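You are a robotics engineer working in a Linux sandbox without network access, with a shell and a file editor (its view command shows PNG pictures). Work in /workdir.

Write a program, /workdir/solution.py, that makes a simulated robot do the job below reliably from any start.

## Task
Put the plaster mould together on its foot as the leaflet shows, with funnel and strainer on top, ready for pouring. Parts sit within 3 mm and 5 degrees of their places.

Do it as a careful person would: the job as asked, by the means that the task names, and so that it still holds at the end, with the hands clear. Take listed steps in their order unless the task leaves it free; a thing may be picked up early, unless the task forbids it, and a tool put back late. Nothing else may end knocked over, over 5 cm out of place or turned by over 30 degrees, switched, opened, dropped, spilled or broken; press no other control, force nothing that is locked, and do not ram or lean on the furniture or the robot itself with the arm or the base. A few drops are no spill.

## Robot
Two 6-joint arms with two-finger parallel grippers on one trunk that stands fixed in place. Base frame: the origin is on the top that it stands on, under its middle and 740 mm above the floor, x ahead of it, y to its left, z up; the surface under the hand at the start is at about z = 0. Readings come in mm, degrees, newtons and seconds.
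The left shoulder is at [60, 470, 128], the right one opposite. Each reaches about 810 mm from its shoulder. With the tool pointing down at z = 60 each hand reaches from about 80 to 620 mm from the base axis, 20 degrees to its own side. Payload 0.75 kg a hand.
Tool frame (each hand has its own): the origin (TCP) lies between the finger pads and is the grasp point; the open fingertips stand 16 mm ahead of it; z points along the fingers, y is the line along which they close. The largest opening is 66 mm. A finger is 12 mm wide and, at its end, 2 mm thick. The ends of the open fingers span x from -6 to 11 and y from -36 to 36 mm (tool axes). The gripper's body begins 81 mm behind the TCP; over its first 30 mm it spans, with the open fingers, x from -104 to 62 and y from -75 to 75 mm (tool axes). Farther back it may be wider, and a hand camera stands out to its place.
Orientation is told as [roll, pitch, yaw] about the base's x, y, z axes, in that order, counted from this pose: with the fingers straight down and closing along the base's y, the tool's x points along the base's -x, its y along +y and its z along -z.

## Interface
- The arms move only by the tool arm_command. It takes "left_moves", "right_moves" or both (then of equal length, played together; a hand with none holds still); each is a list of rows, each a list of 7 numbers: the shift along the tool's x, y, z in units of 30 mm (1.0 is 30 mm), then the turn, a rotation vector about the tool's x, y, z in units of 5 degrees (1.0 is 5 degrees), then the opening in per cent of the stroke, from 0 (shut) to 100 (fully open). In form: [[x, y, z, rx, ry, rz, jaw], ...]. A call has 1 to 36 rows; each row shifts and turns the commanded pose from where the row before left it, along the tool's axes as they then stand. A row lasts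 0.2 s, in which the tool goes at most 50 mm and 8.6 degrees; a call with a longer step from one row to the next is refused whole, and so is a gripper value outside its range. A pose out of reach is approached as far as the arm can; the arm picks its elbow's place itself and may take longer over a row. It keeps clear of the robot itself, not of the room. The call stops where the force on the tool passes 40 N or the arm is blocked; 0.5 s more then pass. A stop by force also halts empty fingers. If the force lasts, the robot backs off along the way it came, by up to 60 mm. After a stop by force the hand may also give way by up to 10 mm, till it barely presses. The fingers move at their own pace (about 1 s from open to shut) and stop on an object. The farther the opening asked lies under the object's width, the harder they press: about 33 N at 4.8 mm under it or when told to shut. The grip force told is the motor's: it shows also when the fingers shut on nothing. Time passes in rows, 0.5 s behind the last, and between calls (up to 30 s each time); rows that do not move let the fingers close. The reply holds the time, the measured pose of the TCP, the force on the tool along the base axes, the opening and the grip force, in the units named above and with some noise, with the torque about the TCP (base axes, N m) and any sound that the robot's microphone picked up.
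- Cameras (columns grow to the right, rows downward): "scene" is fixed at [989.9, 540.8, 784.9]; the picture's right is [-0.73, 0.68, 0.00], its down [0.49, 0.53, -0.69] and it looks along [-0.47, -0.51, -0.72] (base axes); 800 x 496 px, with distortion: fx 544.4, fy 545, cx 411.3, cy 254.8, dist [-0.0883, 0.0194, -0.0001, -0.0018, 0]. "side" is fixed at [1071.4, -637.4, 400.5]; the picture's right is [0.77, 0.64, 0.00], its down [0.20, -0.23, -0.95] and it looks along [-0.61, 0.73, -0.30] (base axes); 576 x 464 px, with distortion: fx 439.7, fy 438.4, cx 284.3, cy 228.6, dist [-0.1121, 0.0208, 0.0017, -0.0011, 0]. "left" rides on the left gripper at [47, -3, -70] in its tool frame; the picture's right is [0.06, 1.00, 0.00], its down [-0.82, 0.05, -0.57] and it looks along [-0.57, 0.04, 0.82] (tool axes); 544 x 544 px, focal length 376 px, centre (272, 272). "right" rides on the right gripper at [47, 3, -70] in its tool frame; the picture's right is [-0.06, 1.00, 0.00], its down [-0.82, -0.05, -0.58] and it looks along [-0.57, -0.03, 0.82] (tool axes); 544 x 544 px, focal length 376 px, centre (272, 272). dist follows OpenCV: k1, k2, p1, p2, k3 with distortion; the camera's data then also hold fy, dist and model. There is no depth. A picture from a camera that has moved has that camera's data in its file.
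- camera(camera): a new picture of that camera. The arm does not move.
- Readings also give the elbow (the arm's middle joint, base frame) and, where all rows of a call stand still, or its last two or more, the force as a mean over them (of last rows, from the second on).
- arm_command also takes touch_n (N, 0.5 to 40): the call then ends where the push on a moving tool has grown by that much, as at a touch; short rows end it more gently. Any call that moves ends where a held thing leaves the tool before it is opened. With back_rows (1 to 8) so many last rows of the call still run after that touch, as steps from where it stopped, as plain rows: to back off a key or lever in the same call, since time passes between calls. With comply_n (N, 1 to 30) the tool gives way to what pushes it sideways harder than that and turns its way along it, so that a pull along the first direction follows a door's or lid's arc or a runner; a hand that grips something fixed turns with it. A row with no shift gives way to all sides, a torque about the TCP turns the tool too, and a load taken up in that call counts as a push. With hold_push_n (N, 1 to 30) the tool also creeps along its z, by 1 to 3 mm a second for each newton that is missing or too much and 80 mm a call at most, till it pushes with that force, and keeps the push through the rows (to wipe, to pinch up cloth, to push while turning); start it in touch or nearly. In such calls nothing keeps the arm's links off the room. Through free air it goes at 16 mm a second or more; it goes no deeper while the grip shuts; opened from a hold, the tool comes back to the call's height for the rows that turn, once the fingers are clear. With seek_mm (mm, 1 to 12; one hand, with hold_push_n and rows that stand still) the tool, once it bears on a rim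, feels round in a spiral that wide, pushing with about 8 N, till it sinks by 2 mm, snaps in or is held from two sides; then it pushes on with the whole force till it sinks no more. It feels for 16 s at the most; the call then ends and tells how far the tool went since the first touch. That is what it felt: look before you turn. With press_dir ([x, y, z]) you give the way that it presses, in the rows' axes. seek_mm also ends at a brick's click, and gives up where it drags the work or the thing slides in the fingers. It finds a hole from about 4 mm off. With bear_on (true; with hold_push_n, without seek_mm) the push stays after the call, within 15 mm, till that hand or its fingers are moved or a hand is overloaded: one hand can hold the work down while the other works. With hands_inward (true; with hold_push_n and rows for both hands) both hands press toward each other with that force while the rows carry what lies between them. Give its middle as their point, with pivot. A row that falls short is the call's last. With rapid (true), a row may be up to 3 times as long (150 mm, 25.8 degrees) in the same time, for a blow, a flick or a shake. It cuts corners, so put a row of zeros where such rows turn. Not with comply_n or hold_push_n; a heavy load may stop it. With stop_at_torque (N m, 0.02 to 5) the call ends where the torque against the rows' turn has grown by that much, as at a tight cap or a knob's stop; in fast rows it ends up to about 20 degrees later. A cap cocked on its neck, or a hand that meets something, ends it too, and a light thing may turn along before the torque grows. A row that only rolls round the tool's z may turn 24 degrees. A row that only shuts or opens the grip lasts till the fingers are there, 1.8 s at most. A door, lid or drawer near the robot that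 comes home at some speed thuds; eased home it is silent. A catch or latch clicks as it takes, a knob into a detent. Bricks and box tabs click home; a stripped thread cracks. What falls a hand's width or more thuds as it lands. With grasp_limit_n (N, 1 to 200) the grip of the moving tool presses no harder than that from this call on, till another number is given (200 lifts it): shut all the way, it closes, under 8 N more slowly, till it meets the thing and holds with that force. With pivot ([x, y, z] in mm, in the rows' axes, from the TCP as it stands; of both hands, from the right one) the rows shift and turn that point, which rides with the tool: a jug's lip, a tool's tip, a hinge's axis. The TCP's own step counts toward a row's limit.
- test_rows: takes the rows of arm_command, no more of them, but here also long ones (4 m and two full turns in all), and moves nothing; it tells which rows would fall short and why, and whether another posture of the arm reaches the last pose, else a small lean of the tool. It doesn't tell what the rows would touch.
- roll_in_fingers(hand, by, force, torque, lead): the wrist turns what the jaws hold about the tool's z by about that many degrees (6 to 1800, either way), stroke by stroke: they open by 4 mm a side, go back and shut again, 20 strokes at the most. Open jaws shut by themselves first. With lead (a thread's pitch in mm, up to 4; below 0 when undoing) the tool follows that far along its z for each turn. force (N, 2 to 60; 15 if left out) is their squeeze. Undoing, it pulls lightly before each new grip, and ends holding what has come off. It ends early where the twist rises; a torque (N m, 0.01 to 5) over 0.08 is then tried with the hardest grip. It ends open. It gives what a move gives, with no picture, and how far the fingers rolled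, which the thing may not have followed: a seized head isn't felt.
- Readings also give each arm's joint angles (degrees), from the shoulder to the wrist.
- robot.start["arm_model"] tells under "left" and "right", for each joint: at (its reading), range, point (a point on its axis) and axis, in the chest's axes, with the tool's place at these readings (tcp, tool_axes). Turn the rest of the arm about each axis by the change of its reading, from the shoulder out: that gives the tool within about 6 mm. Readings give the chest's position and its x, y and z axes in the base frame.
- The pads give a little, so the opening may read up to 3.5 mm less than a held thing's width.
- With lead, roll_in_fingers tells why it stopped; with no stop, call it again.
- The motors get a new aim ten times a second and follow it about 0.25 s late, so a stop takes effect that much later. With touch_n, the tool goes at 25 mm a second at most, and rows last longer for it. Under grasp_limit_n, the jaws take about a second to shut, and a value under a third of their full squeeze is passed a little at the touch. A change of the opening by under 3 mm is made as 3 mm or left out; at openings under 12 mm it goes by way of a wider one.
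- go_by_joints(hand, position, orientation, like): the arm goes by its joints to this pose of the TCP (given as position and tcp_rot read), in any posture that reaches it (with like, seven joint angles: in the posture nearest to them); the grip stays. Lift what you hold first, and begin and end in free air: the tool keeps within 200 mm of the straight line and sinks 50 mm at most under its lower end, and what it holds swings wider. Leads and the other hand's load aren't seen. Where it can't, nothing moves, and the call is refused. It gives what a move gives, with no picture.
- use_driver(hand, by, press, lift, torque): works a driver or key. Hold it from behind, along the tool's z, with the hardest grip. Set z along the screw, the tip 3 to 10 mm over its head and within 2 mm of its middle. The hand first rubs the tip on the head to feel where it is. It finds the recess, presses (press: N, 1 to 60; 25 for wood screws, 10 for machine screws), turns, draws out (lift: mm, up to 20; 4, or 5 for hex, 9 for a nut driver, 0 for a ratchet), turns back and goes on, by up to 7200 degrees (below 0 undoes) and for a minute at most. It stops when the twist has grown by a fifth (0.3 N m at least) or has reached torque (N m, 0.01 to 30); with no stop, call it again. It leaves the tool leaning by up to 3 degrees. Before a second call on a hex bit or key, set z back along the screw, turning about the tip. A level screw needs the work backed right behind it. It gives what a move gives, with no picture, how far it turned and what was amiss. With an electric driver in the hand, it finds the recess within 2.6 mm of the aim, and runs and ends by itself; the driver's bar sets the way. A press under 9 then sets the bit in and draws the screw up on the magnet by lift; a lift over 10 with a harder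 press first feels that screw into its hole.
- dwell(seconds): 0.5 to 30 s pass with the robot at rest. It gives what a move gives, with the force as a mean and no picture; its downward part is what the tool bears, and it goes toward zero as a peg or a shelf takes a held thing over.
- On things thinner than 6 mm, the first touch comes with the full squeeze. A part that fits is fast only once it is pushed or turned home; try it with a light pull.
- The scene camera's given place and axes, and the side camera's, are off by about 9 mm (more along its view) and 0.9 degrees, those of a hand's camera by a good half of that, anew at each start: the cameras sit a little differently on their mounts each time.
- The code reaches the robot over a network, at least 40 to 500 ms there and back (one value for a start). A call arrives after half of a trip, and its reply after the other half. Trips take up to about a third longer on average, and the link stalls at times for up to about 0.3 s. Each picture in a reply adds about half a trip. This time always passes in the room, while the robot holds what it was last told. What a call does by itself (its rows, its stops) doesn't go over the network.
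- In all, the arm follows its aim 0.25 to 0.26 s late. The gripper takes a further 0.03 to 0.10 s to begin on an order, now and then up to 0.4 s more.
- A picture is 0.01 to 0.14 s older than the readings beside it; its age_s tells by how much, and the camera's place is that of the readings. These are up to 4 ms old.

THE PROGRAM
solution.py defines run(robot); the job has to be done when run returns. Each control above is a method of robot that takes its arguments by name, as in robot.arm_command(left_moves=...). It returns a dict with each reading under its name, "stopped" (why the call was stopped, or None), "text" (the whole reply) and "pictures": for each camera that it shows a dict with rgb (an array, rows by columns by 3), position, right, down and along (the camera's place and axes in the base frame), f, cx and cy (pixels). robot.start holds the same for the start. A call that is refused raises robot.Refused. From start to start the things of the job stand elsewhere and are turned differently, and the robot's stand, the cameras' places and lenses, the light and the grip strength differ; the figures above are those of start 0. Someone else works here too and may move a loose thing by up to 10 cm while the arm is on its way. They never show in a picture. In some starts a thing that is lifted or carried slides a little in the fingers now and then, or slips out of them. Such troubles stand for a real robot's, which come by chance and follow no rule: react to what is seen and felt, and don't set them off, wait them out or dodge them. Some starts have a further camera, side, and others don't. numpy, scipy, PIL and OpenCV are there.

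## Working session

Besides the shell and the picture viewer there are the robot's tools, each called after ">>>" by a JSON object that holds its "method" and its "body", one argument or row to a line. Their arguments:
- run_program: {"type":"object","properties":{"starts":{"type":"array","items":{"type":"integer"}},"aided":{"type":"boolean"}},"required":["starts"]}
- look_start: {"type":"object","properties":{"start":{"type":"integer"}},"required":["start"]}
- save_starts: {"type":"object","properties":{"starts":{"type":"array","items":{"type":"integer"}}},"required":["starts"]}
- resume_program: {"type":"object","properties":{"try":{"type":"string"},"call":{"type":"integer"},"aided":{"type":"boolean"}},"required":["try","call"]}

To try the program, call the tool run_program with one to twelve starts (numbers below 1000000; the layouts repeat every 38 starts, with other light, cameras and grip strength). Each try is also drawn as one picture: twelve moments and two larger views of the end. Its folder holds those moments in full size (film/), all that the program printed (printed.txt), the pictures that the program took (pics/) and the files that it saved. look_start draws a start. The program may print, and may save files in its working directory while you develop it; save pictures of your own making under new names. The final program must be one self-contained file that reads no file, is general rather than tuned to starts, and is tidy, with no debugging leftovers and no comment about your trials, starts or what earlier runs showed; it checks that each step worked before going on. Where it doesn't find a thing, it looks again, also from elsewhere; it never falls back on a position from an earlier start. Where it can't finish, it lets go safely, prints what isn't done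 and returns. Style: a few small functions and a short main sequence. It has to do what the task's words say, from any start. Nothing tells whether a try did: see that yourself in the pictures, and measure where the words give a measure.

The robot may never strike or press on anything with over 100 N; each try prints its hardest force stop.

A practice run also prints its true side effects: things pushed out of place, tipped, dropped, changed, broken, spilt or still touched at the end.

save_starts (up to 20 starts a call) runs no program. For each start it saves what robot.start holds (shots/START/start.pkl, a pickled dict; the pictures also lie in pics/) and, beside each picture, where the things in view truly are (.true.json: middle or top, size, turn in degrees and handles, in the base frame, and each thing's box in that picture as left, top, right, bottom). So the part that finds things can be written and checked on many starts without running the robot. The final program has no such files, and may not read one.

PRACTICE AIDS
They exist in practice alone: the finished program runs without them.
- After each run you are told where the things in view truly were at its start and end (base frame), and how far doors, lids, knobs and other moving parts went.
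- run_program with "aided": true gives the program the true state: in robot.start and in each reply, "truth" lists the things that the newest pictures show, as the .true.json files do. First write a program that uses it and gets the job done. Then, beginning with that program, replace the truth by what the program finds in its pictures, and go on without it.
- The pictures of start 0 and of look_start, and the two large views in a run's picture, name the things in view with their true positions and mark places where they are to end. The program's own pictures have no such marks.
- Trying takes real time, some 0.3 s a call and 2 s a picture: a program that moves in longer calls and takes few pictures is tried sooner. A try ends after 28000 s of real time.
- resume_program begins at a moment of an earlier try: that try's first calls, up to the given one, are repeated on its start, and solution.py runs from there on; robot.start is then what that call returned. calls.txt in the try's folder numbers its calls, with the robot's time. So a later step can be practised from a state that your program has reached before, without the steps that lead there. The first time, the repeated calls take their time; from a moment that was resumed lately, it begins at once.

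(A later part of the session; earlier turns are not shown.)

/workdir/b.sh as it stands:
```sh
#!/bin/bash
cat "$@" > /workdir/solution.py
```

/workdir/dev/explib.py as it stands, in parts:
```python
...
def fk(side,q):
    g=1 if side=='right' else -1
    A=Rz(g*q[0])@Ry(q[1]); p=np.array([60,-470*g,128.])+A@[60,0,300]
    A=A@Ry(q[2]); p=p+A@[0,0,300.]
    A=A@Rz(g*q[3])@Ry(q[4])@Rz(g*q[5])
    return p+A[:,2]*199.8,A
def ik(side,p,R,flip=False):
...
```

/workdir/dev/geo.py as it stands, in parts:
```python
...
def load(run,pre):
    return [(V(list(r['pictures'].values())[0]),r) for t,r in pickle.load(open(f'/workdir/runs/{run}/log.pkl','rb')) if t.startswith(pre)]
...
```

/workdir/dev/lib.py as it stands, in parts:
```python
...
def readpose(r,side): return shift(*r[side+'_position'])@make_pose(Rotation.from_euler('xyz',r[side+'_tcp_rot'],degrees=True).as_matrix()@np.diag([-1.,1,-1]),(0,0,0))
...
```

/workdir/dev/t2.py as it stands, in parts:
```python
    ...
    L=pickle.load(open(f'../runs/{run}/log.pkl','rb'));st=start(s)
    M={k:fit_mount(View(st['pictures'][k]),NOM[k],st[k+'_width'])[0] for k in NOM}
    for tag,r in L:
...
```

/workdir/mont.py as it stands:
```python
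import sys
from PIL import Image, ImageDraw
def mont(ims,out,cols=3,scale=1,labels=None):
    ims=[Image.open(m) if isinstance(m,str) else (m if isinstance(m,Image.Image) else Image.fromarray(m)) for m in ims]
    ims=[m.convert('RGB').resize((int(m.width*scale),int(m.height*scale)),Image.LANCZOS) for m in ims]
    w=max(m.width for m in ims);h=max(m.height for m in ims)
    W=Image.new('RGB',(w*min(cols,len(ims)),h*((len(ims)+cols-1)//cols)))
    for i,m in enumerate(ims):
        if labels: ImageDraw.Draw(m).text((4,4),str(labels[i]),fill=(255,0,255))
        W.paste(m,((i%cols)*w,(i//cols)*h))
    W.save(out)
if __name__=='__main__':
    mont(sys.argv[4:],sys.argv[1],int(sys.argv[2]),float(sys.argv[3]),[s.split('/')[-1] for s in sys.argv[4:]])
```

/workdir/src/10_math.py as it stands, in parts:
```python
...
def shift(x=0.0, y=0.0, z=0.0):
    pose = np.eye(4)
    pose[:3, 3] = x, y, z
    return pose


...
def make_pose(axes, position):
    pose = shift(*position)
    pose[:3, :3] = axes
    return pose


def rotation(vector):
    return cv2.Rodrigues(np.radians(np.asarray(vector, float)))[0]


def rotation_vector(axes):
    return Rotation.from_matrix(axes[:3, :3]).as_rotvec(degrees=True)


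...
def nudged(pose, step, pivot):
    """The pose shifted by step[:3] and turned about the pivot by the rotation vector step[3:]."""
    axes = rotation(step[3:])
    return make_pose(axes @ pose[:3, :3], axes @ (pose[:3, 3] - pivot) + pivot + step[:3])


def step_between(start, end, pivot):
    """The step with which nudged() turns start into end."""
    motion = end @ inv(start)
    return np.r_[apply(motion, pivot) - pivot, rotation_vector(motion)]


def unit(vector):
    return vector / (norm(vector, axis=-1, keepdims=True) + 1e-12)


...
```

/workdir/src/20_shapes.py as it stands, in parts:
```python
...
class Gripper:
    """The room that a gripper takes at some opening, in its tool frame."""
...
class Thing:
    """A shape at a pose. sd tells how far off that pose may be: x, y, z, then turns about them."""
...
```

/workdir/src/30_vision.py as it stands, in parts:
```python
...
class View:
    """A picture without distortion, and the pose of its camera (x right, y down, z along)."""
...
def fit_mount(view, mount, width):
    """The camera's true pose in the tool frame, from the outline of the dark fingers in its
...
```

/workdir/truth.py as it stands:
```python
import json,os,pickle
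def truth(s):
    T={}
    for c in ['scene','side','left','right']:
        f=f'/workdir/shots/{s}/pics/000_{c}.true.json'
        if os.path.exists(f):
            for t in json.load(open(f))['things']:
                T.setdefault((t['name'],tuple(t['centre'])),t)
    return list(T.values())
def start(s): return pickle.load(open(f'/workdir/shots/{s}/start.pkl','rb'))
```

```bash
cd /workdir/dev; python -c "import matplotlib; print(matplotlib.__version__)"; cat > t4.py <<'E'
from lib import *
import explib
for s in (0,1,2):
    L=pickle.load(open(f'../runs/008_start{s}/log.pkl','rb'))
    for side in('right','left'):
        R=[(q,r) for sd,q,r in L if sd==side];q0=R[0][0]
        Q=np.array([explib.ik(side,readpose(r,side)[:3,3],readpose(r,side)[:3,:3]) for q,r in R]);C=np.array([q for q,r in R])
        if s==0 and side=='right':
            for (q,r),m in zip(R,Q): print('%5.2f'%(q-q0)[0],m-q0,'%.1f'%r['time'],r[side+'_contact_force'])
        E=Q-C
        print(s,side,q0,'\n up',E[[6,7,8,31,32]].mean(0),'down',E[16:25].mean(0),'\n  big up',E[38:41].round(2).tolist(),'\n  down',E[41:44].round(2).tolist())
E
python t4.py
```

```text
 0.00 [ 0.03 -0.46 -0.49  0.31  0.69 -0.12] 5.6 [0.8, 1.2, 3.5]
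 0.25 [ 0.13 -0.18 -0.02  0.55  0.55 -0.01] 6.6 [-1.9, -1.5, 1.3]
 0.50 [0.46 0.   0.45 0.33 0.37 0.67] 7.7 [-1.9, -1.4, 1.6]
 0.75 [0.69 0.3  0.54 0.42 0.58 1.1 ] 8.8 [-1.9, -1.6, 2.7]
 1.00 [0.76 0.51 0.82 1.12 0.63 0.61] 9.8 [-1.4, -1.2, 2.0]
 1.25 [1.03 0.83 0.98 1.37 1.35 1.14] 10.9 [-2.1, -3.8, 0.6]
 1.50 [1.46 0.92 1.29 1.21 1.31 1.81] 12.0 [0.2, 0.3, 3.0]
 1.75 [1.6  1.36 1.56 1.84 1.84 1.42] 13.0 [-1.9, -2.3, 1.4]
 2.00 [1.96 1.51 1.85 2.03 1.86 1.84] 14.1 [2.5, 0.9, 3.2]
 1.75 [1.89 1.49 1.94 2.22 1.92 1.55] 15.1 [-3.1, -3.2, 0.0]
 1.50 [1.62 1.51 1.74 2.09 1.93 1.15] 16.1 [-6.6, -5.7, -2.6]
 1.25 [1.46 1.5  1.58 1.45 1.76 1.4 ] 17.2 [-3.9, -4.4, -0.8]
 1.00 [1.15 1.45 1.31 1.14 1.5  0.96] 18.5 [-3.1, -2.7, -2.4]
 0.75 [0.84 1.45 0.93 1.14 1.3  0.43] 19.5 [-1.7, -1.8, -2.6]
 0.50 [0.67 1.44 0.83 0.53 0.67 0.74] 20.6 [4.4, 4.4, -2.3]
 0.25 [0.42 1.39 0.47 0.56 0.5  0.09] 21.6 [3.3, 5.7, -2.7]
 0.00 [ 0.21  1.24  0.44 -0.03  0.42  0.3 ] 22.6 [2.7, 1.6, -4.9]
-0.25 [-0.11  0.87  0.29  0.01  0.05 -0.37] 23.9 [3.8, 2.3, -4.4]
-0.50 [-0.29  0.76 -0.17  0.05  0.02 -0.85] 24.9 [1.1, 1.3, -5.7]
-0.75 [-0.47  0.33 -0.36 -0.64 -0.65 -0.4 ] 26.0 [5.6, 4.9, -3.7]
-1.00 [-0.96  0.27 -0.46 -0.21 -0.77 -1.52] 27.1 [2.2, 2.4, -4.5]
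-1.25 [-1.03 -0.08 -0.68 -0.94 -1.11 -1.42] 28.1 [2.4, 2.7, -3.8]
-1.50 [-1.26 -0.15 -1.1  -1.5  -1.19 -1.31] 29.2 [1.8, 1.8, -4.9]
-1.75 [-1.59 -0.31 -1.36 -1.4  -1.42 -2.03] 30.3 [1.4, 2.8, -5.0]
-2.00 [-1.84 -0.7  -1.55 -1.61 -1.68 -1.92] 31.4 [1.8, 2.0, -4.2]
-1.75 [-1.81 -0.74 -1.6  -1.8  -1.81 -1.7 ] 32.4 [3.9, 4.4, -2.7]
-1.50 [-1.63 -0.76 -1.56 -1.6  -1.56 -1.32] 33.5 [4.5, 3.7, -1.0]
-1.25 [-1.38 -0.78 -1.1  -1.12 -1.22 -1.31] 34.6 [1.4, 0.1, -1.9]
-1.00 [-1.12 -0.73 -1.22 -1.2  -0.71 -0.75] 35.7 [-0.9, -0.3, -2.0]
-0.75 [-1.04 -0.76 -1.13 -0.23 -0.69 -1.4 ] 36.7 [3.9, 3.6, 2.9]
-0.50 [-0.7  -0.75 -0.92 -0.24 -0.38 -0.65] 37.8 [1.3, -0.3, 2.1]
-0.25 [-0.35 -0.72 -0.31 -0.55 -0.42  0.16] 38.9 [2.3, 1.4, 2.9]
 0.00 [-0.19 -0.58 -0.17  0.21 -0.13 -0.27] 40.0 [-0.2, 0.0, 3.0]
 0.00 [-0.15 -0.5  -0.14  0.24 -0.04 -0.35] 42.8 [0.2, 0.0, 2.8]
 0.00 [-0.11 -0.46 -0.01  0.19 -0.11 -0.28] 45.6 [0.6, 0.0, 2.6]
 0.00 [-0.15 -0.39 -0.04  0.42 -0.04 -0.51] 48.5 [-0.4, -0.7, 1.8]
 0.00 [-0.1  -0.41  0.06  0.19 -0.04 -0.22] 51.3 [-0.8, -0.4, 1.1]
 0.00 [-0.07 -0.35  0.07  0.13 -0.   -0.15] 54.1 [-0.2, -0.9, 1.2]
 3.00 [3.29 2.29 3.01 2.42 2.57 3.44] 55.4 [-0.7, 0.1, 2.2]
 3.00 [3.27 2.29 3.07 2.52 2.6  3.42] 56.4 [-1.0, 0.7, 2.0]
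 3.00 [3.27 2.34 3.06 2.51 2.67 3.44] 57.5 [-1.3, 1.0, 2.9]
-3.00 [-2.99 -2.06 -2.61 -2.87 -2.29 -2.79] 59.4 [3.3, 2.9, -3.5]
-3.00 [-3.   -2.07 -2.71 -2.86 -2.29 -2.85] 60.4 [5.1, 4.7, -2.8]
-3.00 [-2.95 -2.14 -2.64 -3.1  -2.41 -2.6 ] 61.5 [4.5, 4.0, -4.4]
0 right [45.23 20.87 83.74  6.62 30.66 -9.08] 
 up [-0.1  -0.5  -0.16 -0.05 -0.11 -0.01] down [ 0.18  1.25  0.45  0.3   0.3  -0.06] 
  big up [[0.29, -0.71, 0.01, -0.58, -0.43, 0.44], [0.27, -0.71, 0.07, -0.48, -0.4, 0.42], [0.27, -0.66, 0.06, -0.49, -0.33, 0.44]] 
  down [[0.01, 0.94, 0.39, 0.13, 0.71, 0.21], [0.0, 0.93, 0.29, 0.14, 0.71, 0.15], [0.05, 0.86, 0.36, -0.1, 0.59, 0.4]]
0 left [18.43 16.5  73.28  0.   90.23 -1.57] 
 up [-0.38 -0.32 -0.14  0.35 -0.11 -0.12] down [-0.02  1.24  0.33  0.56  0.38 -0.03] 
  big up [[-0.11, -0.48, 0.0, 0.27, -0.28, -0.15], [-0.11, -0.39, 0.05, 0.27, -0.23, -0.15], [-0.11, -0.43, 0.17, 0.27, -0.31, -0.16]] 
  down [[0.0, 1.36, 0.05, 0.43, 0.96, 0.01], [-0.01, 1.35, -0.1, 0.45, 0.83, 0.0], [-0.03, 1.3, -0.1, 0.46, 0.77, -0.02]]
1 right [45.23 20.87 83.74  6.62 30.66 -9.08] 
 up [-0.13 -0.53 -0.11  0.16 -0.18 -0.11] down [ 0.07  1.18  0.42  0.53  0.34 -0.08] 
  big up [[-0.16, -0.5, -0.83, 0.46, 0.3, -0.73], [-0.13, -0.43, -0.81, 0.5, 0.31, -0.65], [-0.13, -0.43, -0.73, 0.52, 0.23, -0.68]] 
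  down [[0.03, 1.27, 0.17, 0.13, 0.54, 0.47], [0.07, 1.26, 0.08, -0.22, 0.49, 0.7], [0.08, 1.23, 0.02, -0.24, 0.58, 0.73]]
1 left [18.43 16.5  73.28  0.   90.23 -1.57] 
 up [-0.37 -0.42 -0.01  0.22 -0.27 -0.51] down [0.09 1.13 0.36 0.38 0.24 0.27] 
  big up [[0.04, -0.22, -0.93, -0.02, 0.18, 0.0], [0.08, -0.18, -0.77, -0.01, 0.18, 0.05], [0.08, -0.13, -0.81, -0.0, 0.27, 0.05]] 
  down [[0.0, 1.39, 0.86, 0.53, -0.15, 0.26], [0.0, 1.34, 0.85, 0.55, -0.3, 0.16], [-0.01, 1.29, 0.83, 0.56, -0.33, 0.16]]
2 right [45.23 20.87 83.74  6.62 30.66 -9.08] 
 up [-0.06 -0.56 -0.08  0.08 -0.14 -0.08] down [-0.04  1.01  0.45  0.75  0.31 -0.47] 
  big up [[0.24, -0.71, -0.21, -0.01, -0.11, 0.19], [0.28, -0.7, -0.13, -0.05, -0.09, 0.26], [0.28, -0.7, -0.05, -0.03, -0.17, 0.24]] 
  down [[-0.11, 1.23, 0.53, 0.76, 0.36, -0.19], [-0.09, 1.23, 0.4, 0.72, 0.38, -0.19], [-0.14, 1.2, 0.41, 1.01, 0.33, -0.52]]
2 left [18.43 16.5  73.28  0.   90.23 -1.57] 
 up [-0.24 -0.53 -0.1  -0.11 -0.28 -0.01] down [ 0.    1.09  0.38  0.19  0.19 -0.09] 
  big up [[0.33, -1.15, 0.56, -0.21, -0.48, 0.05], [0.29, -1.15, 0.63, -0.1, -0.46, 0.12], [0.29, -1.17, 0.71, -0.1, -0.5, 0.11]] 
  down [[0.27, -0.06, 2.24, 0.33, -0.3, 0.34], [0.27, -0.15, 2.17, 0.27, -0.44, 0.26], [0.27, -0.13, 2.05, 0.27, -0.36, 0.25]]Traceback (most recent call last):
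  File "<string>", line 1, in <module>
    import matplotlib; print(matplotlib.__version__)
    ^^^^^^^^^^^^^^^^^
ModuleNotFoundError: No module named 'matplotlib'
```

```bash
cd /workdir/dev; cat > t4.py <<'E'
from lib import *
import explib
for s,side in ((0,'right'),(2,'left')):
    L=pickle.load(open(f'../runs/008_start{s}/log.pkl','rb'))
    R=[(q,r) for sd,q,r in L if sd==side];q0=R[0][0]
    for q,r in R[:22]+R[33:]:
        p,A=explib.fk(side,q);T=readpose(r,side)
        print('%5.2f'%(q-q0)[0],np.delete(r[side+'_joint angles'],2)-q,step_between(make_pose(A,p),T,p))
print(r['text'])
E
python t4.py
```

```text
 0.00 [ 0.07 -0.37 -0.54  0.38  0.74 -0.32] [-0.9   0.6   6.9   0.37 -0.03  0.11]
 0.25 [-0.08 -0.32 -0.29  0.23  0.29 -0.27] [ 0.44 -0.36  5.82  0.38 -0.21  0.03]
 0.50 [-0.03 -0.37 -0.24 -0.22  0.04  0.18] [ 0.71 -0.38  5.81  0.44 -0.51 -0.13]
 0.75 [ 0.02 -0.32 -0.39 -0.47 -0.11  0.53] [ 1.62 -0.14  6.57  0.53 -0.62 -0.25]
 1.00 [-0.23 -0.47 -0.24  0.18 -0.36 -0.52] [ 2.77 -0.56  7.2   0.65 -0.85 -0.04]
 1.25 [-0.18 -0.32 -0.39  0.13  0.19 -0.07] [ 1.96 -0.82  6.11  0.47 -0.38 -0.16]
 1.50 [-0.03 -0.47 -0.34 -0.32 -0.06  0.28] [ 1.59  0.16  7.88  0.65 -0.72 -0.22]
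 1.75 [-0.18 -0.32 -0.29  0.13  0.19 -0.47] [ 1.35 -0.5   5.22  0.3  -0.45  0.09]
 2.00 [-0.03 -0.37 -0.34  0.08 -0.06 -0.22] [ 0.94  0.49  6.33  0.53 -0.59  0.06]
 1.75 [ 0.12 -0.12  0.01  0.43  0.29 -0.17] [-2.65  0.7   1.02  0.17  0.3   0.17]
 1.50 [ 0.07  0.13  0.16  0.58  0.44 -0.42] [-3.31  0.16 -2.62 -0.23  0.7   0.27]
 1.25 [0.22 0.38 0.21 0.13 0.49 0.23] [-3.84 -0.12 -6.09 -0.59  0.99  0.1 ]
 1.00 [ 0.17  0.63  0.16  0.18  0.54 -0.12] [-3.13 -0.46 -8.   -0.82  0.96  0.2 ]
 0.75 [ 0.12  0.78  0.01  0.53  0.69 -0.47] [-2.68 -0.04 -9.73 -0.88  1.11  0.29]
 0.50 [0.17 1.03 0.16 0.08 0.24 0.08] [ -2.29   0.32 -12.49  -0.91   1.15   0.01]
 0.25 [ 0.12  1.28  0.11  0.33  0.29 -0.17] [ -2.36   1.04 -13.88  -1.     1.25   0.23]
 0.00 [ 0.17  1.43  0.26 -0.12  0.44  0.38] [ -3.1    0.1  -17.2   -1.37   1.63   0.05]
-0.25 [ 0.12  1.18  0.41  0.23  0.39 -0.17] [ -2.89   0.01 -16.35  -1.25   1.5    0.19]
-0.50 [ 0.27  1.43  0.16  0.48  0.54 -0.32] [ -3.45   1.28 -16.72  -1.26   1.68   0.38]
-0.75 [0.32 1.18 0.21 0.03 0.19 0.43] [ -2.76   1.69 -14.52  -0.86   1.39   0.02]
-1.00 [ 0.07  1.33  0.46  0.68  0.34 -0.42] [ -2.23   0.45 -17.84  -1.12   1.72   0.23]
-1.25 [ 0.22  1.28  0.51  0.43  0.19 -0.37] [ -2.85   1.26 -16.99  -1.18   1.48   0.28]
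 0.00 [-0.13 -0.37 -0.24  0.18  0.04 -0.32] [ 1.   -0.6   6.4   0.49 -0.5   0.03]
 0.00 [-0.13 -0.37 -0.24  0.18  0.04 -0.32] [ 0.6  -0.6   5.2   0.41 -0.44  0.03]
 0.00 [-0.13 -0.27 -0.14  0.18  0.04 -0.32] [ 0.6  -0.6   4.5   0.38 -0.32  0.1 ]
 0.00 [-0.13 -0.27 -0.14  0.18  0.04 -0.32] [ 0.2  -0.8   3.9   0.31 -0.26 -0.  ]
 0.00 [-0.13 -0.27 -0.04  0.28  0.04 -0.32] [ 0.   -0.7   3.2   0.23 -0.19 -0.  ]
 3.00 [ 0.27 -0.57 -0.14 -0.52 -0.26  0.38] [-0.45  1.94  7.76  0.61 -0.95  0.08]
 3.00 [ 0.27 -0.57 -0.14 -0.52 -0.26  0.38] [-0.65  1.64  7.26  0.59 -0.83  0.04]
 3.00 [ 0.27 -0.57 -0.04 -0.52 -0.26  0.38] [-0.75  1.54  6.76  0.52 -0.76  0.04]
-3.00 [-0.03  1.03  0.26  0.08  0.84  0.18] [ -1.13  -0.34 -15.    -1.15   1.71  -0.09]
-3.00 [-0.03  1.03  0.26  0.08  0.74  0.18] [ -0.83  -0.24 -14.1   -1.11   1.61  -0.06]
-3.00 [-0.03  0.93  0.16  0.08  0.74  0.18] [ -0.93  -0.24 -13.6   -1.06   1.5   -0.14]
 0.00 [-0.13 -0.6   0.82  0.1  -0.13  0.07] [-3.3   1.8   0.5  -0.06  0.13  0.2 ]
 0.25 [-0.38 -0.45  0.57 -0.15 -0.18 -0.08] [-1.14  3.6   1.22 -0.02 -0.25  0.3 ]
 0.50 [-0.23 -0.7   0.22 -0.3  -0.43  0.07] [ 0.35  2.77  4.02  0.01 -0.95  0.3 ]
 0.75 [-0.28 -0.55  0.17 -0.15 -0.28 -0.18] [ 0.37  3.11  3.37 -0.17 -0.72  0.11]
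 1.00 [-0.33 -0.4  -0.08  0.    0.07 -0.13] [ 0.03  2.93  3.2  -0.07 -0.28  0.22]
 1.25 [-0.08 -0.45 -0.23 -0.25 -0.08  0.02] [ 1.02  1.83  4.89  0.   -0.79  0.22]
 1.50 [-0.33 -0.4  -0.38 -0.1  -0.23 -0.03] [ 2.24  1.9   4.75 -0.24 -0.97  0.24]
 1.75 [-0.18 -0.45 -0.23 -0.15 -0.18  0.02] [ 1.39  1.84  3.97 -0.13 -0.76  0.35]
 2.00 [-0.33 -0.4  -0.18 -0.2  -0.13 -0.03] [ 1.88  2.85  4.26 -0.13 -0.82  0.36]
 1.75 [-0.08 -0.15  0.07  0.05  0.22 -0.28] [-1.41  1.04  0.87 -0.01  0.16 -0.13]
 1.50 [-0.03  0.1  -0.08  0.3   0.47 -0.13] [-1.86 -0.3   0.35 -0.13  0.48 -0.13]
 1.25 [ 0.12  0.35  0.07  0.05  0.52 -0.08] [-2.38 -0.57 -2.61  0.27  0.81 -0.17]
 1.00 [ 0.17  0.6   0.02  0.1   0.37 -0.03] [-1.87 -1.47 -3.9   0.15  0.91 -0.17]
 0.75 [ 0.12  0.85  0.17  0.25  0.52 -0.08] [-2.53 -0.89 -6.73  0.3   1.45 -0.18]
 0.50 [ 0.07  1.    0.32  0.2   0.27 -0.13] [-1.65 -0.73 -9.28  0.39  1.57 -0.19]
 0.25 [ 0.02  1.15  0.47  0.05  0.32 -0.18] [ -1.64   0.2  -11.08   0.51   1.79  -0.09]
 0.00 [-0.03  1.1   0.42  0.1   0.07 -0.23] [ -0.6    0.3  -10.1    0.42   1.44  -0.1 ]
-0.25 [ 0.02  1.15  0.47  0.05  0.12 -0.08] [ -1.12  -0.12 -11.26   0.43   1.7   -0.1 ]
-0.50 [-0.03  1.2   0.32  0.3   0.27 -0.13] [ -1.1   -0.87 -10.55   0.24   1.7   -0.1 ]
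-0.75 [-0.08  1.35  0.17  0.25  0.42 -0.28] [ -0.85  -0.44 -11.37   0.34   1.92  -0.2 ]
-1.00 [ 0.07  1.    0.22  0.2   0.07 -0.13] [ 0.14 -0.83 -8.92  0.21  1.26 -0.09]
-1.25 [-0.08  1.15  0.27  0.25  0.12 -0.18] [  0.27  -0.45 -10.01   0.2    1.51  -0.09]
 0.00 [-0.23 -0.4  -0.08 -0.1  -0.23 -0.13] [ 1.    1.6   4.   -0.18 -0.79  0.1 ]
 0.00 [-0.23 -0.4  -0.08 -0.1  -0.23 -0.13] [ 0.8   1.5   3.5  -0.14 -0.69  0.1 ]
 0.00 [-0.23 -0.4   0.02 -0.1  -0.23 -0.13] [ 0.4   1.4   3.2  -0.14 -0.69  0.1 ]
 0.00 [-0.13 -0.3   0.02  0.   -0.23 -0.13] [ 0.3   1.4   2.8  -0.11 -0.6   0.1 ]
 0.00 [-0.13 -0.3   0.02  0.   -0.23 -0.13] [ 0.4   1.2   2.4  -0.08 -0.5   0.1 ]
 3.00 [ 0.27 -1.1   0.52 -0.2  -0.53 -0.03] [-1.9  -1.06  5.57 -0.19 -1.07 -0.27]
 3.00 [ 0.27 -1.1   0.52 -0.1  -0.43  0.07] [-2.3  -1.06  5.27 -0.25 -0.94 -0.16]
 3.00 [ 0.27 -1.1   0.62 -0.1  -0.43  0.07] [-2.4  -0.96  5.07 -0.25 -0.94 -0.16]
-3.00 [ 0.27  0.    2.12  0.3  -0.23  0.27] [ -6.39  -1.62 -12.18   0.14   1.9    0.02]
-3.00 [ 0.27  0.    2.02  0.3  -0.33  0.27] [ -5.79  -1.62 -10.98   0.13   1.58  -0.07]
-3.00 [ 0.27  0.    1.92  0.2  -0.33  0.27] [ -5.69  -1.62 -10.58   0.13   1.58  -0.07]
time: 94.7
left_position: [498.4, 356.6, 230.6]
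left_tcp_rot: [3.3, -7.2, -20.2]
left_contact_force: [1.3, -0.3, -3.8]
left_mean force: [1.23, -0.4, -4.1]
left_ft_torque: [0.0, 0.25, 0.04]
left_width: 66.0
left_grip_force: 0.2
left_joint angles: [15.7, 13.5, 0.0, 72.2, -2.8, 86.9, -4.3]
left_elbow: [183.0, 435.0, 406.1]
right_position: [505.7, -57.7, 226.7]
right_tcp_rot: [-9.5, -52.6, 56.4]
right_contact_force: [2.5, 1.2, 0.0]
right_mean force: [1.89, 1.49, -0.73]
right_ft_torque: [0.02, 0.05, 0.0]
right_width: 66.0
right_grip_force: 0.1
right_joint angles: [42.1, 18.4, 0.0, 80.7, 4.1, 27.8, -12.3]
right_elbow: [172.0, -369.0, 393.9]
left joints allow a turn about the tool's z of: [170.0, -180.0]
chest position: [-0.0, 0.0, 128.1]
chest axes: [[1.0, 0.0, 0.0], [0.0, 1.0, 0.0], [0.0, 0.0, 1.0]]
```

```bash
cd /workdir
cat > src/40_arm.py <<'E'
# ---------------------------------------------------------------- the arms

UPPER_ARM, FOREARM, HAND_LENGTH, ELBOW_BEND = 305.94, 300.0, 199.8, 11.31
JOINT_RANGE = np.array([[-100, -75, 30, -165, 12, -168], [100, 66, 160, 165, 121, 168]])
FRICTION_LAG = np.array([[-0.15, -1.15, -0.4, -0.15, -0.35, -0.05], [0.15, 0.5, 0.15, 0.15, 0.15, 0.05]])
CAMERA_MOUNTS = {"left": make_pose(rotation((-28.09, -26.45, 83.63)), (47.22, -2.81, -69.89)),
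                 "right": make_pose(rotation((-26.89, -28.54, 90.22)), (47.47, 2.78, -69.43))}
FULL_OPENING = 66.0


class Trouble(Exception):
    """A step did not work."""


def euler(order, angles):
    flat = np.nan_to_num(angles).reshape(-1, len(order))
    return Rotation.from_euler(order, flat, degrees=True).as_matrix().reshape(*angles.shape[:-1], 3, 3)


def spread(start, end, count):
    """So many poses along the straight way from start to end, slow at both ends."""
    step = step_between(start, end, start[:3, 3])
    return np.array([nudged(start, share * step, start[:3, 3]) for share in eased(count)])


def eased(count):
    return np.sin(np.linspace(0, np.pi / 2, count + 1)[1:]) ** 2


class Hand:
    """One arm with its gripper and camera. Poses are true ones: the readings, corrected by the
    error that the cameras last showed."""

    def __init__(self, robot, side):
        self.robot, self.side, self.reading = robot, side, robot.start
        self.shoulder = np.add(robot.start["arm_model"][side]["point"][1], robot.start["chest position"])
        self.aim, self.lag, self.error = self.read_pose, FRICTION_LAG.copy(), np.zeros(6)
        self.opening, self.load, self.grasp = FULL_OPENING, None, None
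        self.mount = fit_mount(View(robot.start["pictures"][side]), CAMERA_MOUNTS[side], self.width)[0]

    @property
    def width(self):
        return self.reading[self.side + "_width"]

    @property
    def read_pose(self):
        axes = euler("xyz", np.array(self.reading[self.side + "_tcp_rot"])) * [-1, 1, -1]
        return make_pose(axes, self.reading[self.side + "_position"])

    @property
    def pose(self):
        return nudged(self.read_pose, self.error, self.read_pose[:3, 3])

    def joints(self, poses):
        """The joint angles for tool poses, NaN where they are out of reach."""
        axes = rotation(-self.error[3:]) @ poses[..., :3, :3]
        x, y, z = np.moveaxis(poses[..., :3, 3] - self.error[:3] - HAND_LENGTH * axes[..., 2] - self.shoulder, -1, 0)
        reach, slant = np.sqrt(x * x + y * y + z * z), np.arctan2(np.hypot(x, y), z)
        with np.errstate(invalid="ignore"):
            upper = slant - np.arccos((UPPER_ARM ** 2 + reach ** 2 - FOREARM ** 2) / (2 * UPPER_ARM * reach))
            fore = slant + np.arccos((FOREARM ** 2 + reach ** 2 - UPPER_ARM ** 2) / (2 * FOREARM * reach))
        wrist = euler("ZY", np.degrees(np.stack([np.arctan2(y, x), fore], -1))).swapaxes(-1, -2) @ axes
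        angles = [np.arctan2(y, x), upper, fore - upper, np.arctan2(wrist[..., 1, 2], wrist[..., 0, 2]),
                  np.arccos(np.clip(wrist[..., 2, 2], -1, 1)), np.arctan2(wrist[..., 2, 1], -wrist[..., 2, 0])]
        return np.degrees(np.stack(angles, -1)) + [0, -ELBOW_BEND, ELBOW_BEND, 0, 0, 0]

    def links(self, joints, true=True):
        """The elbow's places and the tool's poses for joint angles."""
        upper = euler("ZY", joints[..., :2] + [0, ELBOW_BEND])
        fore = upper @ euler("Y", joints[..., 2:3] - ELBOW_BEND)
        axes, elbow = fore @ euler("ZYZ", joints[..., 3:]), self.shoulder + UPPER_ARM * upper[..., 2]
        poses = np.zeros((*joints.shape[:-1], 4, 4)) + np.eye(4)
        poses[..., :3, 3] = elbow + FOREARM * fore[..., 2] + HAND_LENGTH * axes[..., 2] + self.error[:3] * true
        poses[..., :3, :3] = rotation(self.error[3:] * true) @ axes
        return elbow, poses

    def send(self, aims, **options):
        """Commands these poses, one a row, and tells why the arm stopped, if it did."""
        steps = inv(np.array([self.aim, *aims[:-1]])) @ aims
        jaw = 100 * min(self.opening, FULL_OPENING) / FULL_OPENING
        rows = [[*(step[:3, 3] / 30).tolist(), *(rotation_vector(step) / 5).tolist(), float(jaw)] for step in steps]
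        for first in range(0, len(rows), 36):
            self.reading = self.robot.arm_command(**{self.side + "_moves": rows[first:first + 36]}, **options)
            if self.reading["stopped"]:
                self.aim = self.read_pose
                return self.reading["stopped"]
        self.aim = aims[-1]
        return None

    def follow(self, path, **options):
        """Goes through these joint angles, each command leading by what friction would hold back."""
        if np.isnan(path).any():
            raise Trouble(f"the {self.side} arm cannot reach there")
        side, lag, aims = np.full(6, 0.5), self.lag, []
        for before, joints in zip([self.joints(self.pose), *path], path):
            side = np.clip(side + (joints - before) / 0.06, 0, 1)
            aims.append(joints + lag[0] + side * (lag[1] - lag[0]))
        stop = self.send(self.links(np.array(aims), true=False)[1], **options)
        if stop and not options:
            raise Trouble(f"the {self.side} arm was stopped: {stop}")
        return side

    def slide(self, goal, pace=12.0, **options):
        """Goes straight to the goal, by about pace mm a row."""
        step = step_between(self.pose, goal, self.pose[:3, 3])
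        count = int(max(norm(step[:3]) / pace, norm(step[3:]) / 3)) + 3
        return self.follow(self.joints(spread(self.pose, goal, count)), **options)

    def settle(self, goal, within=0.8):
        """Goes to a goal in free air and corrects till it is there, learning the joints' lag."""
        for _ in range(5):
            side = self.slide(goal)
            miss = np.clip(self.joints(goal) - self.joints(self.pose), -0.4, 0.4)
            self.lag += 0.5 * miss * [1 - side, side]
            step = step_between(self.pose, goal, goal[:3, 3])
            if norm(step[:3]) < within and norm(step[3:]) < 0.7 * within:
                break

    def set_opening(self, opening):
        self.opening = opening
        self.send(np.array([self.aim] * 7))

    def view(self):
        view = View(self.robot.camera(camera=self.side)["pictures"][self.side])
        view.read_pose = view.pose @ inv(CAMERA_MOUNTS[self.side])
        view.pose = nudged(view.read_pose, self.error, view.read_pose[:3, 3]) @ self.mount
        view.lever, view.blockers = inv(self.mount)[:3, 3], [Thing(Gripper(self.width, 2), inv(self.mount))]
        return view


E
cat > dev/e3.py <<'E'
def goj(h,goal):
    a,b=h.joints(h.pose),h.joints(goal)
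    P=h.links(a+(b-a)*np.linspace(0,1,21)[:,None])[1]
    S=np.array([step_between(x,y,x[:3,3]) for x,y in zip(P,P[1:])])
    n=int(20*max(norm(S[:,:3],axis=1).max()/19,norm(S[:,3:],axis=1).max()/4.2))+3
    h.follow(a+(b-a)*eased(n)[:,None])
def rpy(p,r): return make_pose(euler('xyz',np.array(r,float))*[-1,1,-1],p)
def run(robot):
    np.set_printoptions(suppress=True,precision=2,linewidth=200)
    L,R=Hand(robot,'left'),Hand(robot,'right');g=np.random.default_rng(0)
    goj(L,rpy([380,330,300],[0,0,0]))
    for h,base in((R,rpy([470,-10,150],[0,-28,50])),(L,rpy([480,330,160],[0,0,-20]))):
        goj(h,base);print('goj',step_between(base,h.pose,base[:3,3]))
        old=h.slide
        def slide(goal,**k):
            s=old(goal,**k);print('   ',step_between(goal,h.pose,goal[:3,3]),s);return s
        h.slide=slide
        goal=base
        for k,a in enumerate([0,15,2,1,15,3,1,8,2,1]):
            st=g.normal(size=6)*[a,a,a,a/10,a/10,a/10]*.7
            goal=nudged(goal,st,goal[:3,3]);print(st);h.settle(goal)
        print(h.lag)
        h.slide=old
        if h is R: goj(R,rpy([380,-330,300],[0,0,0]))
E
./b.sh src/[1-4]*.py dev/e3.py; cd dev; python -c "
from lib import *
class Rb: start=start(3)
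for side in('left','right'):
    h=Hand(Rb,side);q=h.joints(h.pose);print(q,Rb.start[side+'_joint angles'],abs(h.links(q)[1]-h.pose).max(),h.links(q)[0],Rb.start[side+'_elbow'])
print({tuple(np.round(np.add(start(s)['arm_model']['left']['point'][1],start(s)['chest position']))) for s in range(38)})
"
```

```text
[-52.54  18.89  66.55  -0.05  95.48 -52.24] [52.5, 19.0, 0.0, 66.4, 0.1, 95.6, 52.2] 1.5631940186722204e-13 [153.6  347.83 392.41] [153.9, 347.9, 391.9]
[ 50.62  10.5   66.61   0.   103.67  50.42] [50.6, 10.6, 0.0, 66.5, 0.0, 103.6, 50.3] 1.1368683772161603e-13 [ 132.1  -382.15  412.05] [132.0, -381.9, 412.0]
{(np.float64(60.0), np.float64(470.0), np.float64(128.0))}
```

>>> {"method": "run_program", "body": {
  "starts": [3]
}}

```text
start 3: the program ran to its end; ended at 92 s after 64 calls; force stops 0; side effects: none; picture: runs/009_start3/film.png
truly, at the start (base frame, mm): mould foot middle [473.0, -58.0, 15.0], turned 90.0 degrees; mould wall middle [591.0, -402.0, 55.0], turned 105.0 degrees; mould wall middle [497.0, -299.0, 55.0], turned -170.0 degrees; mould wall middle [394.0, -397.0, 55.0], turned 50.0 degrees; mould hoop middle [590.0, 195.0, 19.0], turned 100.0 degrees; pouring collar middle [510.0, 300.0, 25.0], turned 90.0 degrees; slip funnel middle [460.0, 175.0, 42.0], turned 180.0 degrees; slip strainer middle [352.0, 280.0, 21.0], turned 93.0 degrees; mould leaflet middle [171.0, -40.0, 133.0], turned 90.0 degrees; mould fittings board middle [495.0, 230.0, 5.0], turned 90.0 degrees; mould wall board middle [495.0, -350.0, 5.0], turned 90.0 degrees
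truly, at the end (base frame, mm): mould foot middle [473.0, -58.0, 15.0], turned 90.0 degrees; mould wall middle [591.0, -402.0, 55.0], turned 105.0 degrees; mould wall middle [497.0, -299.0, 55.0], turned -170.0 degrees; mould wall middle [394.0, -397.0, 55.0], turned 50.0 degrees; mould hoop middle [590.0, 195.0, 19.0], turned 100.0 degrees; pouring collar middle [510.0, 300.0, 25.0], turned 90.0 degrees; slip funnel middle [460.0, 175.0, 42.0], turned 180.0 degrees; slip strainer middle [352.0, 280.0, 21.0], turned 93.0 degrees; mould fittings board middle [495.0, 230.0, 5.0], turned 90.0 degrees; mould wall board middle [495.0, -350.0, 5.0], turned 90.0 degrees; mould leaflet middle [171.0, -40.0, 133.0], turned 90.0 degrees; pink gift box middle [410.0, 340.0, -238.0], turned 90.0 degrees
[0.34 1.   0.   1.   1.   0.71]
    [-0.79 -0.84 -4.17 -0.29  0.5  -0.21] [0.51 1.   1.   0.   1.   1.  ]
[-0.9   0.28  0.3   0.05 -0.08 -0.05]
    [ 0.21 -0.12 -2.27  0.02  0.07  0.05] [1. 0. 1. 0. 0. 0.]
    [ 0.01  0.18 -2.37 -0.   -0.13  0.06] [1.  0.5 0.  0.  1.  1. ]
    [ 0.41  0.48  2.83  0.05 -0.06 -0.2 ] [0. 1. 0. 1. 1. 1.]
    [ 0.31 -0.12  2.13 -0.08 -0.07 -0.14] [0. 0. 1. 1. 0. 0.]
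    [-0.29  0.18 -0.77  0.18 -0.05 -0.15] [0.07 0.   1.   1.   0.   0.  ]
[[-0.18 -2.04  0.76 -0.2  -0.87 -0.29]
 [ 0.15 -0.52  1.19  0.12 -0.67  0.05]]
goj [ 1.7   0.4   0.5  -0.44 -0.05  0.2 ]
[-0. -0.  0. -0.  0. -0.]
    [ 0.3  -0.5   0.9  -0.47  0.17  0.1 ] [0.   0.   1.   1.   0.81 0.  ]
    [ 0.3  -0.4   0.8  -0.48 -0.15 -0.  ] [0. 0. 1. 1. 0. 0.]
    [ 0.5  -0.1  -0.1  -0.35 -0.09 -0.  ] [0. 1. 0. 1. 1. 0.]
[16.63 13.86  6.65 -2.31  0.05  0.72]
    [ 0.07  0.04 -1.55 -0.27  0.44 -0.04] [1. 1. 0. 0. 1. 1.]
    [-0.13  0.44 -0.35 -0.31  0.03 -0.04] [0. 0. 1. 1. 0. 0.]
[ 1.41 -0.87  2.55 -0.18 -0.09  0.13]
    [-0.03  0.9  -1.6   0.16  0.34 -0.16] [0. 1. 0. 1. 1. 0.]
    [-0.63 -1.2  -1.1  -0.25  0.38 -0.17] [0. 0. 1. 0. 0. 0.]
    [ 0.37  1.2   0.3  -0.19 -0.07  0.33] [0.79 0.   1.   1.   0.   0.  ]
    [ 1.37  0.4  -0.5   0.16  0.02 -0.06] [0. 1. 0. 1. 1. 1.]
    [ 0.77 -1.3   0.2  -0.29 -0.03 -0.07] [0. 0. 1. 0. 0. 0.]
[ 0.03  1.4   0.13 -0.04 -0.03 -0.08]
    [ 0.73  0.9   0.47  0.14 -0.14 -0.09] [1. 0. 1. 1. 0. 1.]
    [-0.77 -1.3  -0.53  0.11  0.08 -0.09] [0.   0.13 1.   0.   0.32 0.  ]
    [-0.47 -0.5   0.37 -0.21  0.09 -0.19] [1.   0.41 0.   0.   0.4  1.  ]
[-13.42   6.62   6.1    1.36  -0.79   1.77]
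    [ 0.85  0.38  0.66 -0.27  0.02  0.06] [0. 0. 1. 1. 0. 0.]
    [ 0.15  0.28  0.56  0.21 -0.13  0.07] [0. 0. 1. 1. 0. 0.]
[-0.6   3.31 -0.91 -0.15  0.05  0.22]
    [ 0.35  0.17  0.67 -0.15 -0.13 -0.16] [1. 0. 1. 0. 0. 1.]
[ 0.11 -0.41 -0.94 -0.1   0.04  0.07]
    [ 0.34  0.08 -0.49 -0.11 -0.04 -0.23] [0.  1.  1.  0.7 0.  0. ]
[-0.92 -6.02  4.89 -0.72 -0.4   0.35]
    [ 0.46 -0.1  -1.58  0.01  0.12  0.11] [0. 0. 0. 0. 1. 0.]
    [ 0.16 -0.1   0.92 -0.11 -0.26  0.11] [0.28 0.   0.42 0.88 1.   1.  ]
    [-0.04  0.1   0.72  0.02 -0.19  0.11] [0.38 1.   0.   1.   1.   1.  ]
[-3.15  0.54 -0.81  0.02 -0.01  0.03]
    [-0.59 -0.14  0.04 -0.12 -0.25 -0.12] [0.02 0.   1.   0.   0.   1.  ]
[ 0.49 -0.53  0.99  0.05  0.06  0.08]
    [-0.68 -0.21 -0.06 -0.09 -0.02 -0.1 ] [0. 1. 0. 1. 1. 0.]
[[-0.52 -1.06 -0.32  0.53 -0.03 -0.72]
 [-0.11  0.23  0.22  0.83  0.14 -0.36]]
```

```bash
cd /workdir; ls runs src dev; head -70 runs/009_start3/printed.txt; cat runs/009_start3/calls.txt | head -20
```

```text
dev:
e1.py
e2.py
e3.py
explib.py
finger.pkl
g_finger.py
g_rest.py
g_wall.py
geo.py
kin.pkl
lib.py
t.py
t1.py
t2.py
t3.py
t4.py
wall.pkl
wall2.pkl

runs:
003_start16
004_start0
005_start0
006_start0
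007_start16
008_start0
008_start1
008_start2
009_start3

src:
10_math.py
20_shapes.py
30_vision.py
40_arm.py
goj [ 0.3   0.6  -1.9  -0.12  0.33  0.09]
[ 0. -0.  0.  0. -0.  0.]
    [ 1.1   0.8  -1.5  -0.13 -0.    0.05] [1. 0. 1. 0. 0. 1.]
    [ 0.6   1.2  -1.2  -0.02  0.13  0.05] [0.66 0.   1.   1.   0.   1.  ]
    [ 0.3   1.1  -0.8   0.11  0.14  0.09] [0.46 0.   1.   0.   0.   1.  ]
    [ 0.3   0.5  -1.5  -0.15  0.13  0.1 ] [0.83 0.   1.   0.   0.   1.  ]
    [ 0.4   0.2   0.4   0.1  -0.2   0.15] [0.55 0.   1.   0.   0.   1.  ]
[13.69  9.94 -7.39 -1.33 -0.65  0.04]
    [ 0.61  1.16 -1.71 -0.14  0.14  0.06] [1. 1. 0. 0. 1. 1.]
    [ 0.81 -0.84 -1.01 -0.17 -0.06 -0.33] [0.18 0.   1.   0.   0.   1.  ]
    [ 0.91  1.16  7.49  0.41 -0.3  -0.04] [0.75 0.   0.   1.   1.   0.  ]
    [ 0.61  0.16 -0.11  0.04 -0.12  0.01] [0.47 0.22 1.   0.06 0.   0.  ]
[-3.26 -0.31 -1.74 -0.1  -0.08 -0.04]
    [-0.24  0.56  0.13 -0.17  0.21  0.06] [1. 0. 1. 0. 0. 1.]
[ 0.29  0.73 -0.09  0.1  -0.05  0.02]
    [ 0.17 -0.07  1.12 -0.14 -0.07 -0.06] [0.2  0.   1.   0.01 0.   0.9 ]
    [ 0.37 -0.07 -0.18  0.2  -0.12 -0.07] [0. 0. 1. 1. 0. 0.]
[ 9.49  0.99 -7.81 -0.97 -0.48  0.23]
    [-0.61  1.05 -2.57  0.05  0.24 -0.11] [0. 1. 0. 0. 1. 0.]
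    [-0.41  0.75  1.13  0.15  0.05 -0.16] [0.   0.   0.37 0.   1.   0.  ]
    [-0.41 -0.45 -0.97 -0.07  0.1  -0.1 ] [0.  0.2 1.  0.2 0.  0. ]
    [ 0.19  0.65 -1.17 -0.1  -0.1   0.31] [0.38 1.   0.   0.94 1.   0.  ]
    [-0.41 -0.85 -0.67 -0.09  0.23 -0.06] [0.08 0.   1.   0.46 1.   1.  ]
[-2.12 -0.44 -0.33  0.11  0.05  0.07]
    [-0.09  0.48  0.86 -0.08 -0.14 -0.12] [1.   0.   1.   0.22 0.   0.98]
    [-0.09  0.28  1.36  0.17  0.01 -0.09] [0. 0. 1. 1. 0. 0.]
    [-0.29  0.38 -5.14 -0.36  0.31  0.27] [0.44 1.   1.   0.   0.   0.  ]
    [-0.09  0.18 -3.24 -0.28  0.25  0.27] [0.36 0.   1.   0.   0.   1.  ]
    [ 0.51  0.28 -1.04 -0.02 -0.07  0.02] [0.89 0.   1.   0.   0.   1.  ]
[-0.46 -0.09  0.55  0.1  -0.09  0.11]
    [ 0.67 -0.12  0.32 -0.26  0.01 -0.03] [0.7 0.  1.  1.  0.  0. ]
[ 7.54  4.38  1.48 -0.18  0.82  1.1 ]
    [ 0.53  0.7   2.53  0.14 -0.19 -0.21] [0. 1. 0. 1. 1. 0.]
    [ 0.13  0.4   2.93  0.46 -0.1  -0.17] [0. 0. 1. 1. 0. 0.]
    [ 0.23  0.8   2.93  0.2  -0.12  0.14] [1. 1. 0. 0. 1. 0.]
    [ 0.33 -0.5   1.23 -0.02 -0.07 -0.21] [0.47 0.   1.   0.   0.   1.  ]
    [ 0.83  0.1   0.63 -0.13 -0.21  0.2 ] [0.6 1.  1.  1.  0.  0. ]
[ 2.52  1.84  0.5  -0.17 -0.    0.09]
    [0.31 0.26 1.93 0.18 0.13 0.09] [0.01 1.   0.   1.   1.   1.  ]
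    [ 0.71 -0.04  2.53  0.13  0.06  0.04] [1. 0. 1. 0. 0. 1.]
    [ 0.31 -0.04 -1.27  0.12 -0.27  0.01] [1. 0. 1. 0. 0. 1.]
    [ 0.21  1.06  1.33  0.37 -0.12  0.04] [0.34 1.   0.   1.   1.   0.71]
    [-0.79 -0.84 -4.17 -0.29  0.5  -0.21] [0.51 1.   1.   0.   1.   1.  ]
[-0.9   0.28  0.3   0.05 -0.08 -0.05]
    [ 0.21 -0.12 -2.27  0.02  0.07  0.05] [1. 0. 1. 0. 0. 0.]
    [ 0.01  0.18 -2.37 -0.   -0.13  0.06] [1.  0.5 0.  0.  1.  1. ]
    [ 0.41  0.48  2.83  0.05 -0.06 -0.2 ] [0. 1. 0. 1. 1. 1.]
    [ 0.31 -0.12  2.13 -0.08 -0.07 -0.14] [0. 0. 1. 1. 0. 0.]
    [-0.29  0.18 -0.77  0.18 -0.05 -0.15] [0.07 0.   1.   1.   0.   0.  ]
[[-0.18 -2.04  0.76 -0.2  -0.87 -0.29]
 [ 0.15 -0.52  1.19  0.12 -0.67  0.05]]
goj [ 1.7   0.4   0.5  -0.44 -0.05  0.2 ]
[-0. -0.  0. -0.  0. -0.]
    [ 0.3  -0.5   0.9  -0.47  0.17  0.1 ] [0.   0.   1.   1.   0.81 0.  ]
    [ 0.3  -0.4   0.8  -0.48 -0.15 -0.  ] [0. 0. 1. 1. 0. 0.]
    [ 0.5  -0.1  -0.1  -0.35 -0.09 -0.  ] [0. 1. 0. 1. 1. 0.]
[16.63 13.86  6.65 -2.31  0.05  0.72]
    [ 0.07  0.04 -1.55 -0.27  0.44 -0.04] [1. 1. 0. 0. 1. 1.]
    [-0.13  0.44 -0.35 -0.31  0.03 -0.04] [0. 0. 1. 1. 0. 0.]
[ 1.41 -0.87  2.55 -0.18 -0.09  0.13]
    [-0.03  0.9  -1.6   0.16  0.34 -0.16] [0. 1. 0. 1. 1. 0.]
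    [-0.63 -1.2  -1.1  -0.25  0.38 -0.17] [0. 0. 1. 0. 0. 0.]
    [ 0.37  1.2   0.3  -0.19 -0.07  0.33] [0.79 0.   1.   1.   0.   0.  ]
    [ 1.37  0.4  -0.5   0.16  0.02 -0.06] [0. 1. 0. 1. 1. 1.]
    [ 0.77 -1.3   0.2  -0.29 -0.03 -0.07] [0. 0. 1. 0. 0. 0.]
[ 0.03  1.4   0.13 -0.04 -0.03 -0.08]
    [ 0.73  0.9   0.47  0.14 -0.14 -0.09] [1. 0. 1. 1. 0. 1.]
    [-0.77 -1.3  -0.53  0.11  0.08 -0.09] [0.   0.13 1.   0.   0.32 0.  ]
    [-0.47 -0.5   0.37 -0.21  0.09 -0.19] [1.   0.41 0.   0.   0.4  1.  ]
[-13.42   6.62   6.1    1.36  -0.79   1.77]
1 3.9 s arm_command
2 8.0 s arm_command
3 9.2 s arm_command
4 10.4 s arm_command
5 11.7 s arm_command
6 12.9 s arm_command
7 14.1 s arm_command
8 15.7 s arm_command
9 16.9 s arm_command
10 18.2 s arm_command
11 19.4 s arm_command
12 20.7 s arm_command
13 21.9 s arm_command
14 23.1 s arm_command
15 24.4 s arm_command
16 25.6 s arm_command
17 26.8 s arm_command
18 28.3 s arm_command
19 29.5 s arm_command
20 30.8 s arm_command
```

```bash
cd /workdir; python - <<'E'
s=open('src/40_arm.py').read()
s=s.replace("""        self.aim, self.lag, self.error = self.read_pose, FRICTION_LAG.copy(), np.zeros(6)
""","""        self.aim, self.trim, self.error = self.read_pose, np.zeros(3), np.zeros(6)
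""")
a=s.index("    def follow(");b=s.index("    def set_opening")
s=s[:a]+'''    def follow(self, path, **options):
        """Goes through these joint angles, each command leading by what friction would hold back."""
        if np.isnan(path).any():
            raise Trouble(f"the {self.side} arm cannot reach there")
        side, aims = np.full(6, 0.5), []
        for before, joints in zip([self.joints(self.pose), *path], path):
            side = np.clip(side + (joints - before) / 0.06, 0, 1)
            aims.append(joints + FRICTION_LAG[0] * (1 - side) + FRICTION_LAG[1] * side)
        stop = self.send(shift(*self.trim) @ self.links(np.array(aims), true=False)[1], **options)
        if stop and not options:
            raise Trouble(f"the {self.side} arm was stopped: {stop}")
        return stop

    def swing(self, corners):
        """Goes by its joints through these postures."""
        path = [self.joints(self.pose)]
        for corner in corners:
            poses = self.links(np.linspace(path[-1], corner, 11))[1]
            steps = np.array([step_between(a, b, a[:3, 3]) for a, b in zip(poses, poses[1:])])
            count = int(10 * max(norm(steps[:, :3], axis=1).max() / 18, norm(steps[:, 3:], axis=1).max() / 4)) + 3
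            path += list(path[-1] + (corner - path[-1]) * eased(count)[:, None])
        self.follow(np.array(path[1:]))

    def slide(self, goal, pace=10.0, **options):
        """Goes straight to the goal, by about pace mm a row."""
        step = step_between(self.pose, goal, self.pose[:3, 3])
        count = int(max(norm(step[:3]) / pace, norm(step[3:]) / 3)) + 3
        return self.follow(self.joints(spread(self.pose, goal, count)), **options)

    def settle(self, goal, within=1.0):
        """Goes to a goal in free air and corrects till it is there, trimming out the arm's sag."""
        for _ in range(4):
            self.slide(goal)
            miss = goal[:3, 3] - self.pose[:3, 3]
            self.trim = np.clip(self.trim + 0.55 * miss, -12, 12)
            if norm(miss * [1, 1, 0.5]) < within:
                break

'''+s[b:]
open('src/40_arm.py','w').write(s)
E
cat > dev/e4.py <<'E'
import pickle
def looking(hand, eye, target, ahead):
    along = unit(np.subtract(target, eye)); right = unit(np.cross(along, ahead))
    return make_pose(np.column_stack([right, np.cross(along, right), along]), eye) @ inv(hand.mount)
def run(robot):
    L,R=Hand(robot,'left'),Hand(robot,'right');log=[]
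    def station(h,y): return h.joints(looking(h,(400,y,410),(430,y,0),(1,0,0)))
    L.swing([station(L,430)]);R.swing([station(R,-430)])
    for h,g in((L,1),(R,-1)):
        for y in (430,270,110):
            if y<430: h.swing([station(h,g*y)])
            r=robot.camera(camera=h.side);log.append((h.side,r,h.reading))
        h.swing([station(h,g*430)])
    log.append(('scene',robot.camera(camera='scene'),None))
    pickle.dump((robot.start,log),open('log.pkl','wb'))
E
./b.sh src/[1-4]*.py dev/e4.py
```

```text
(no output)
```

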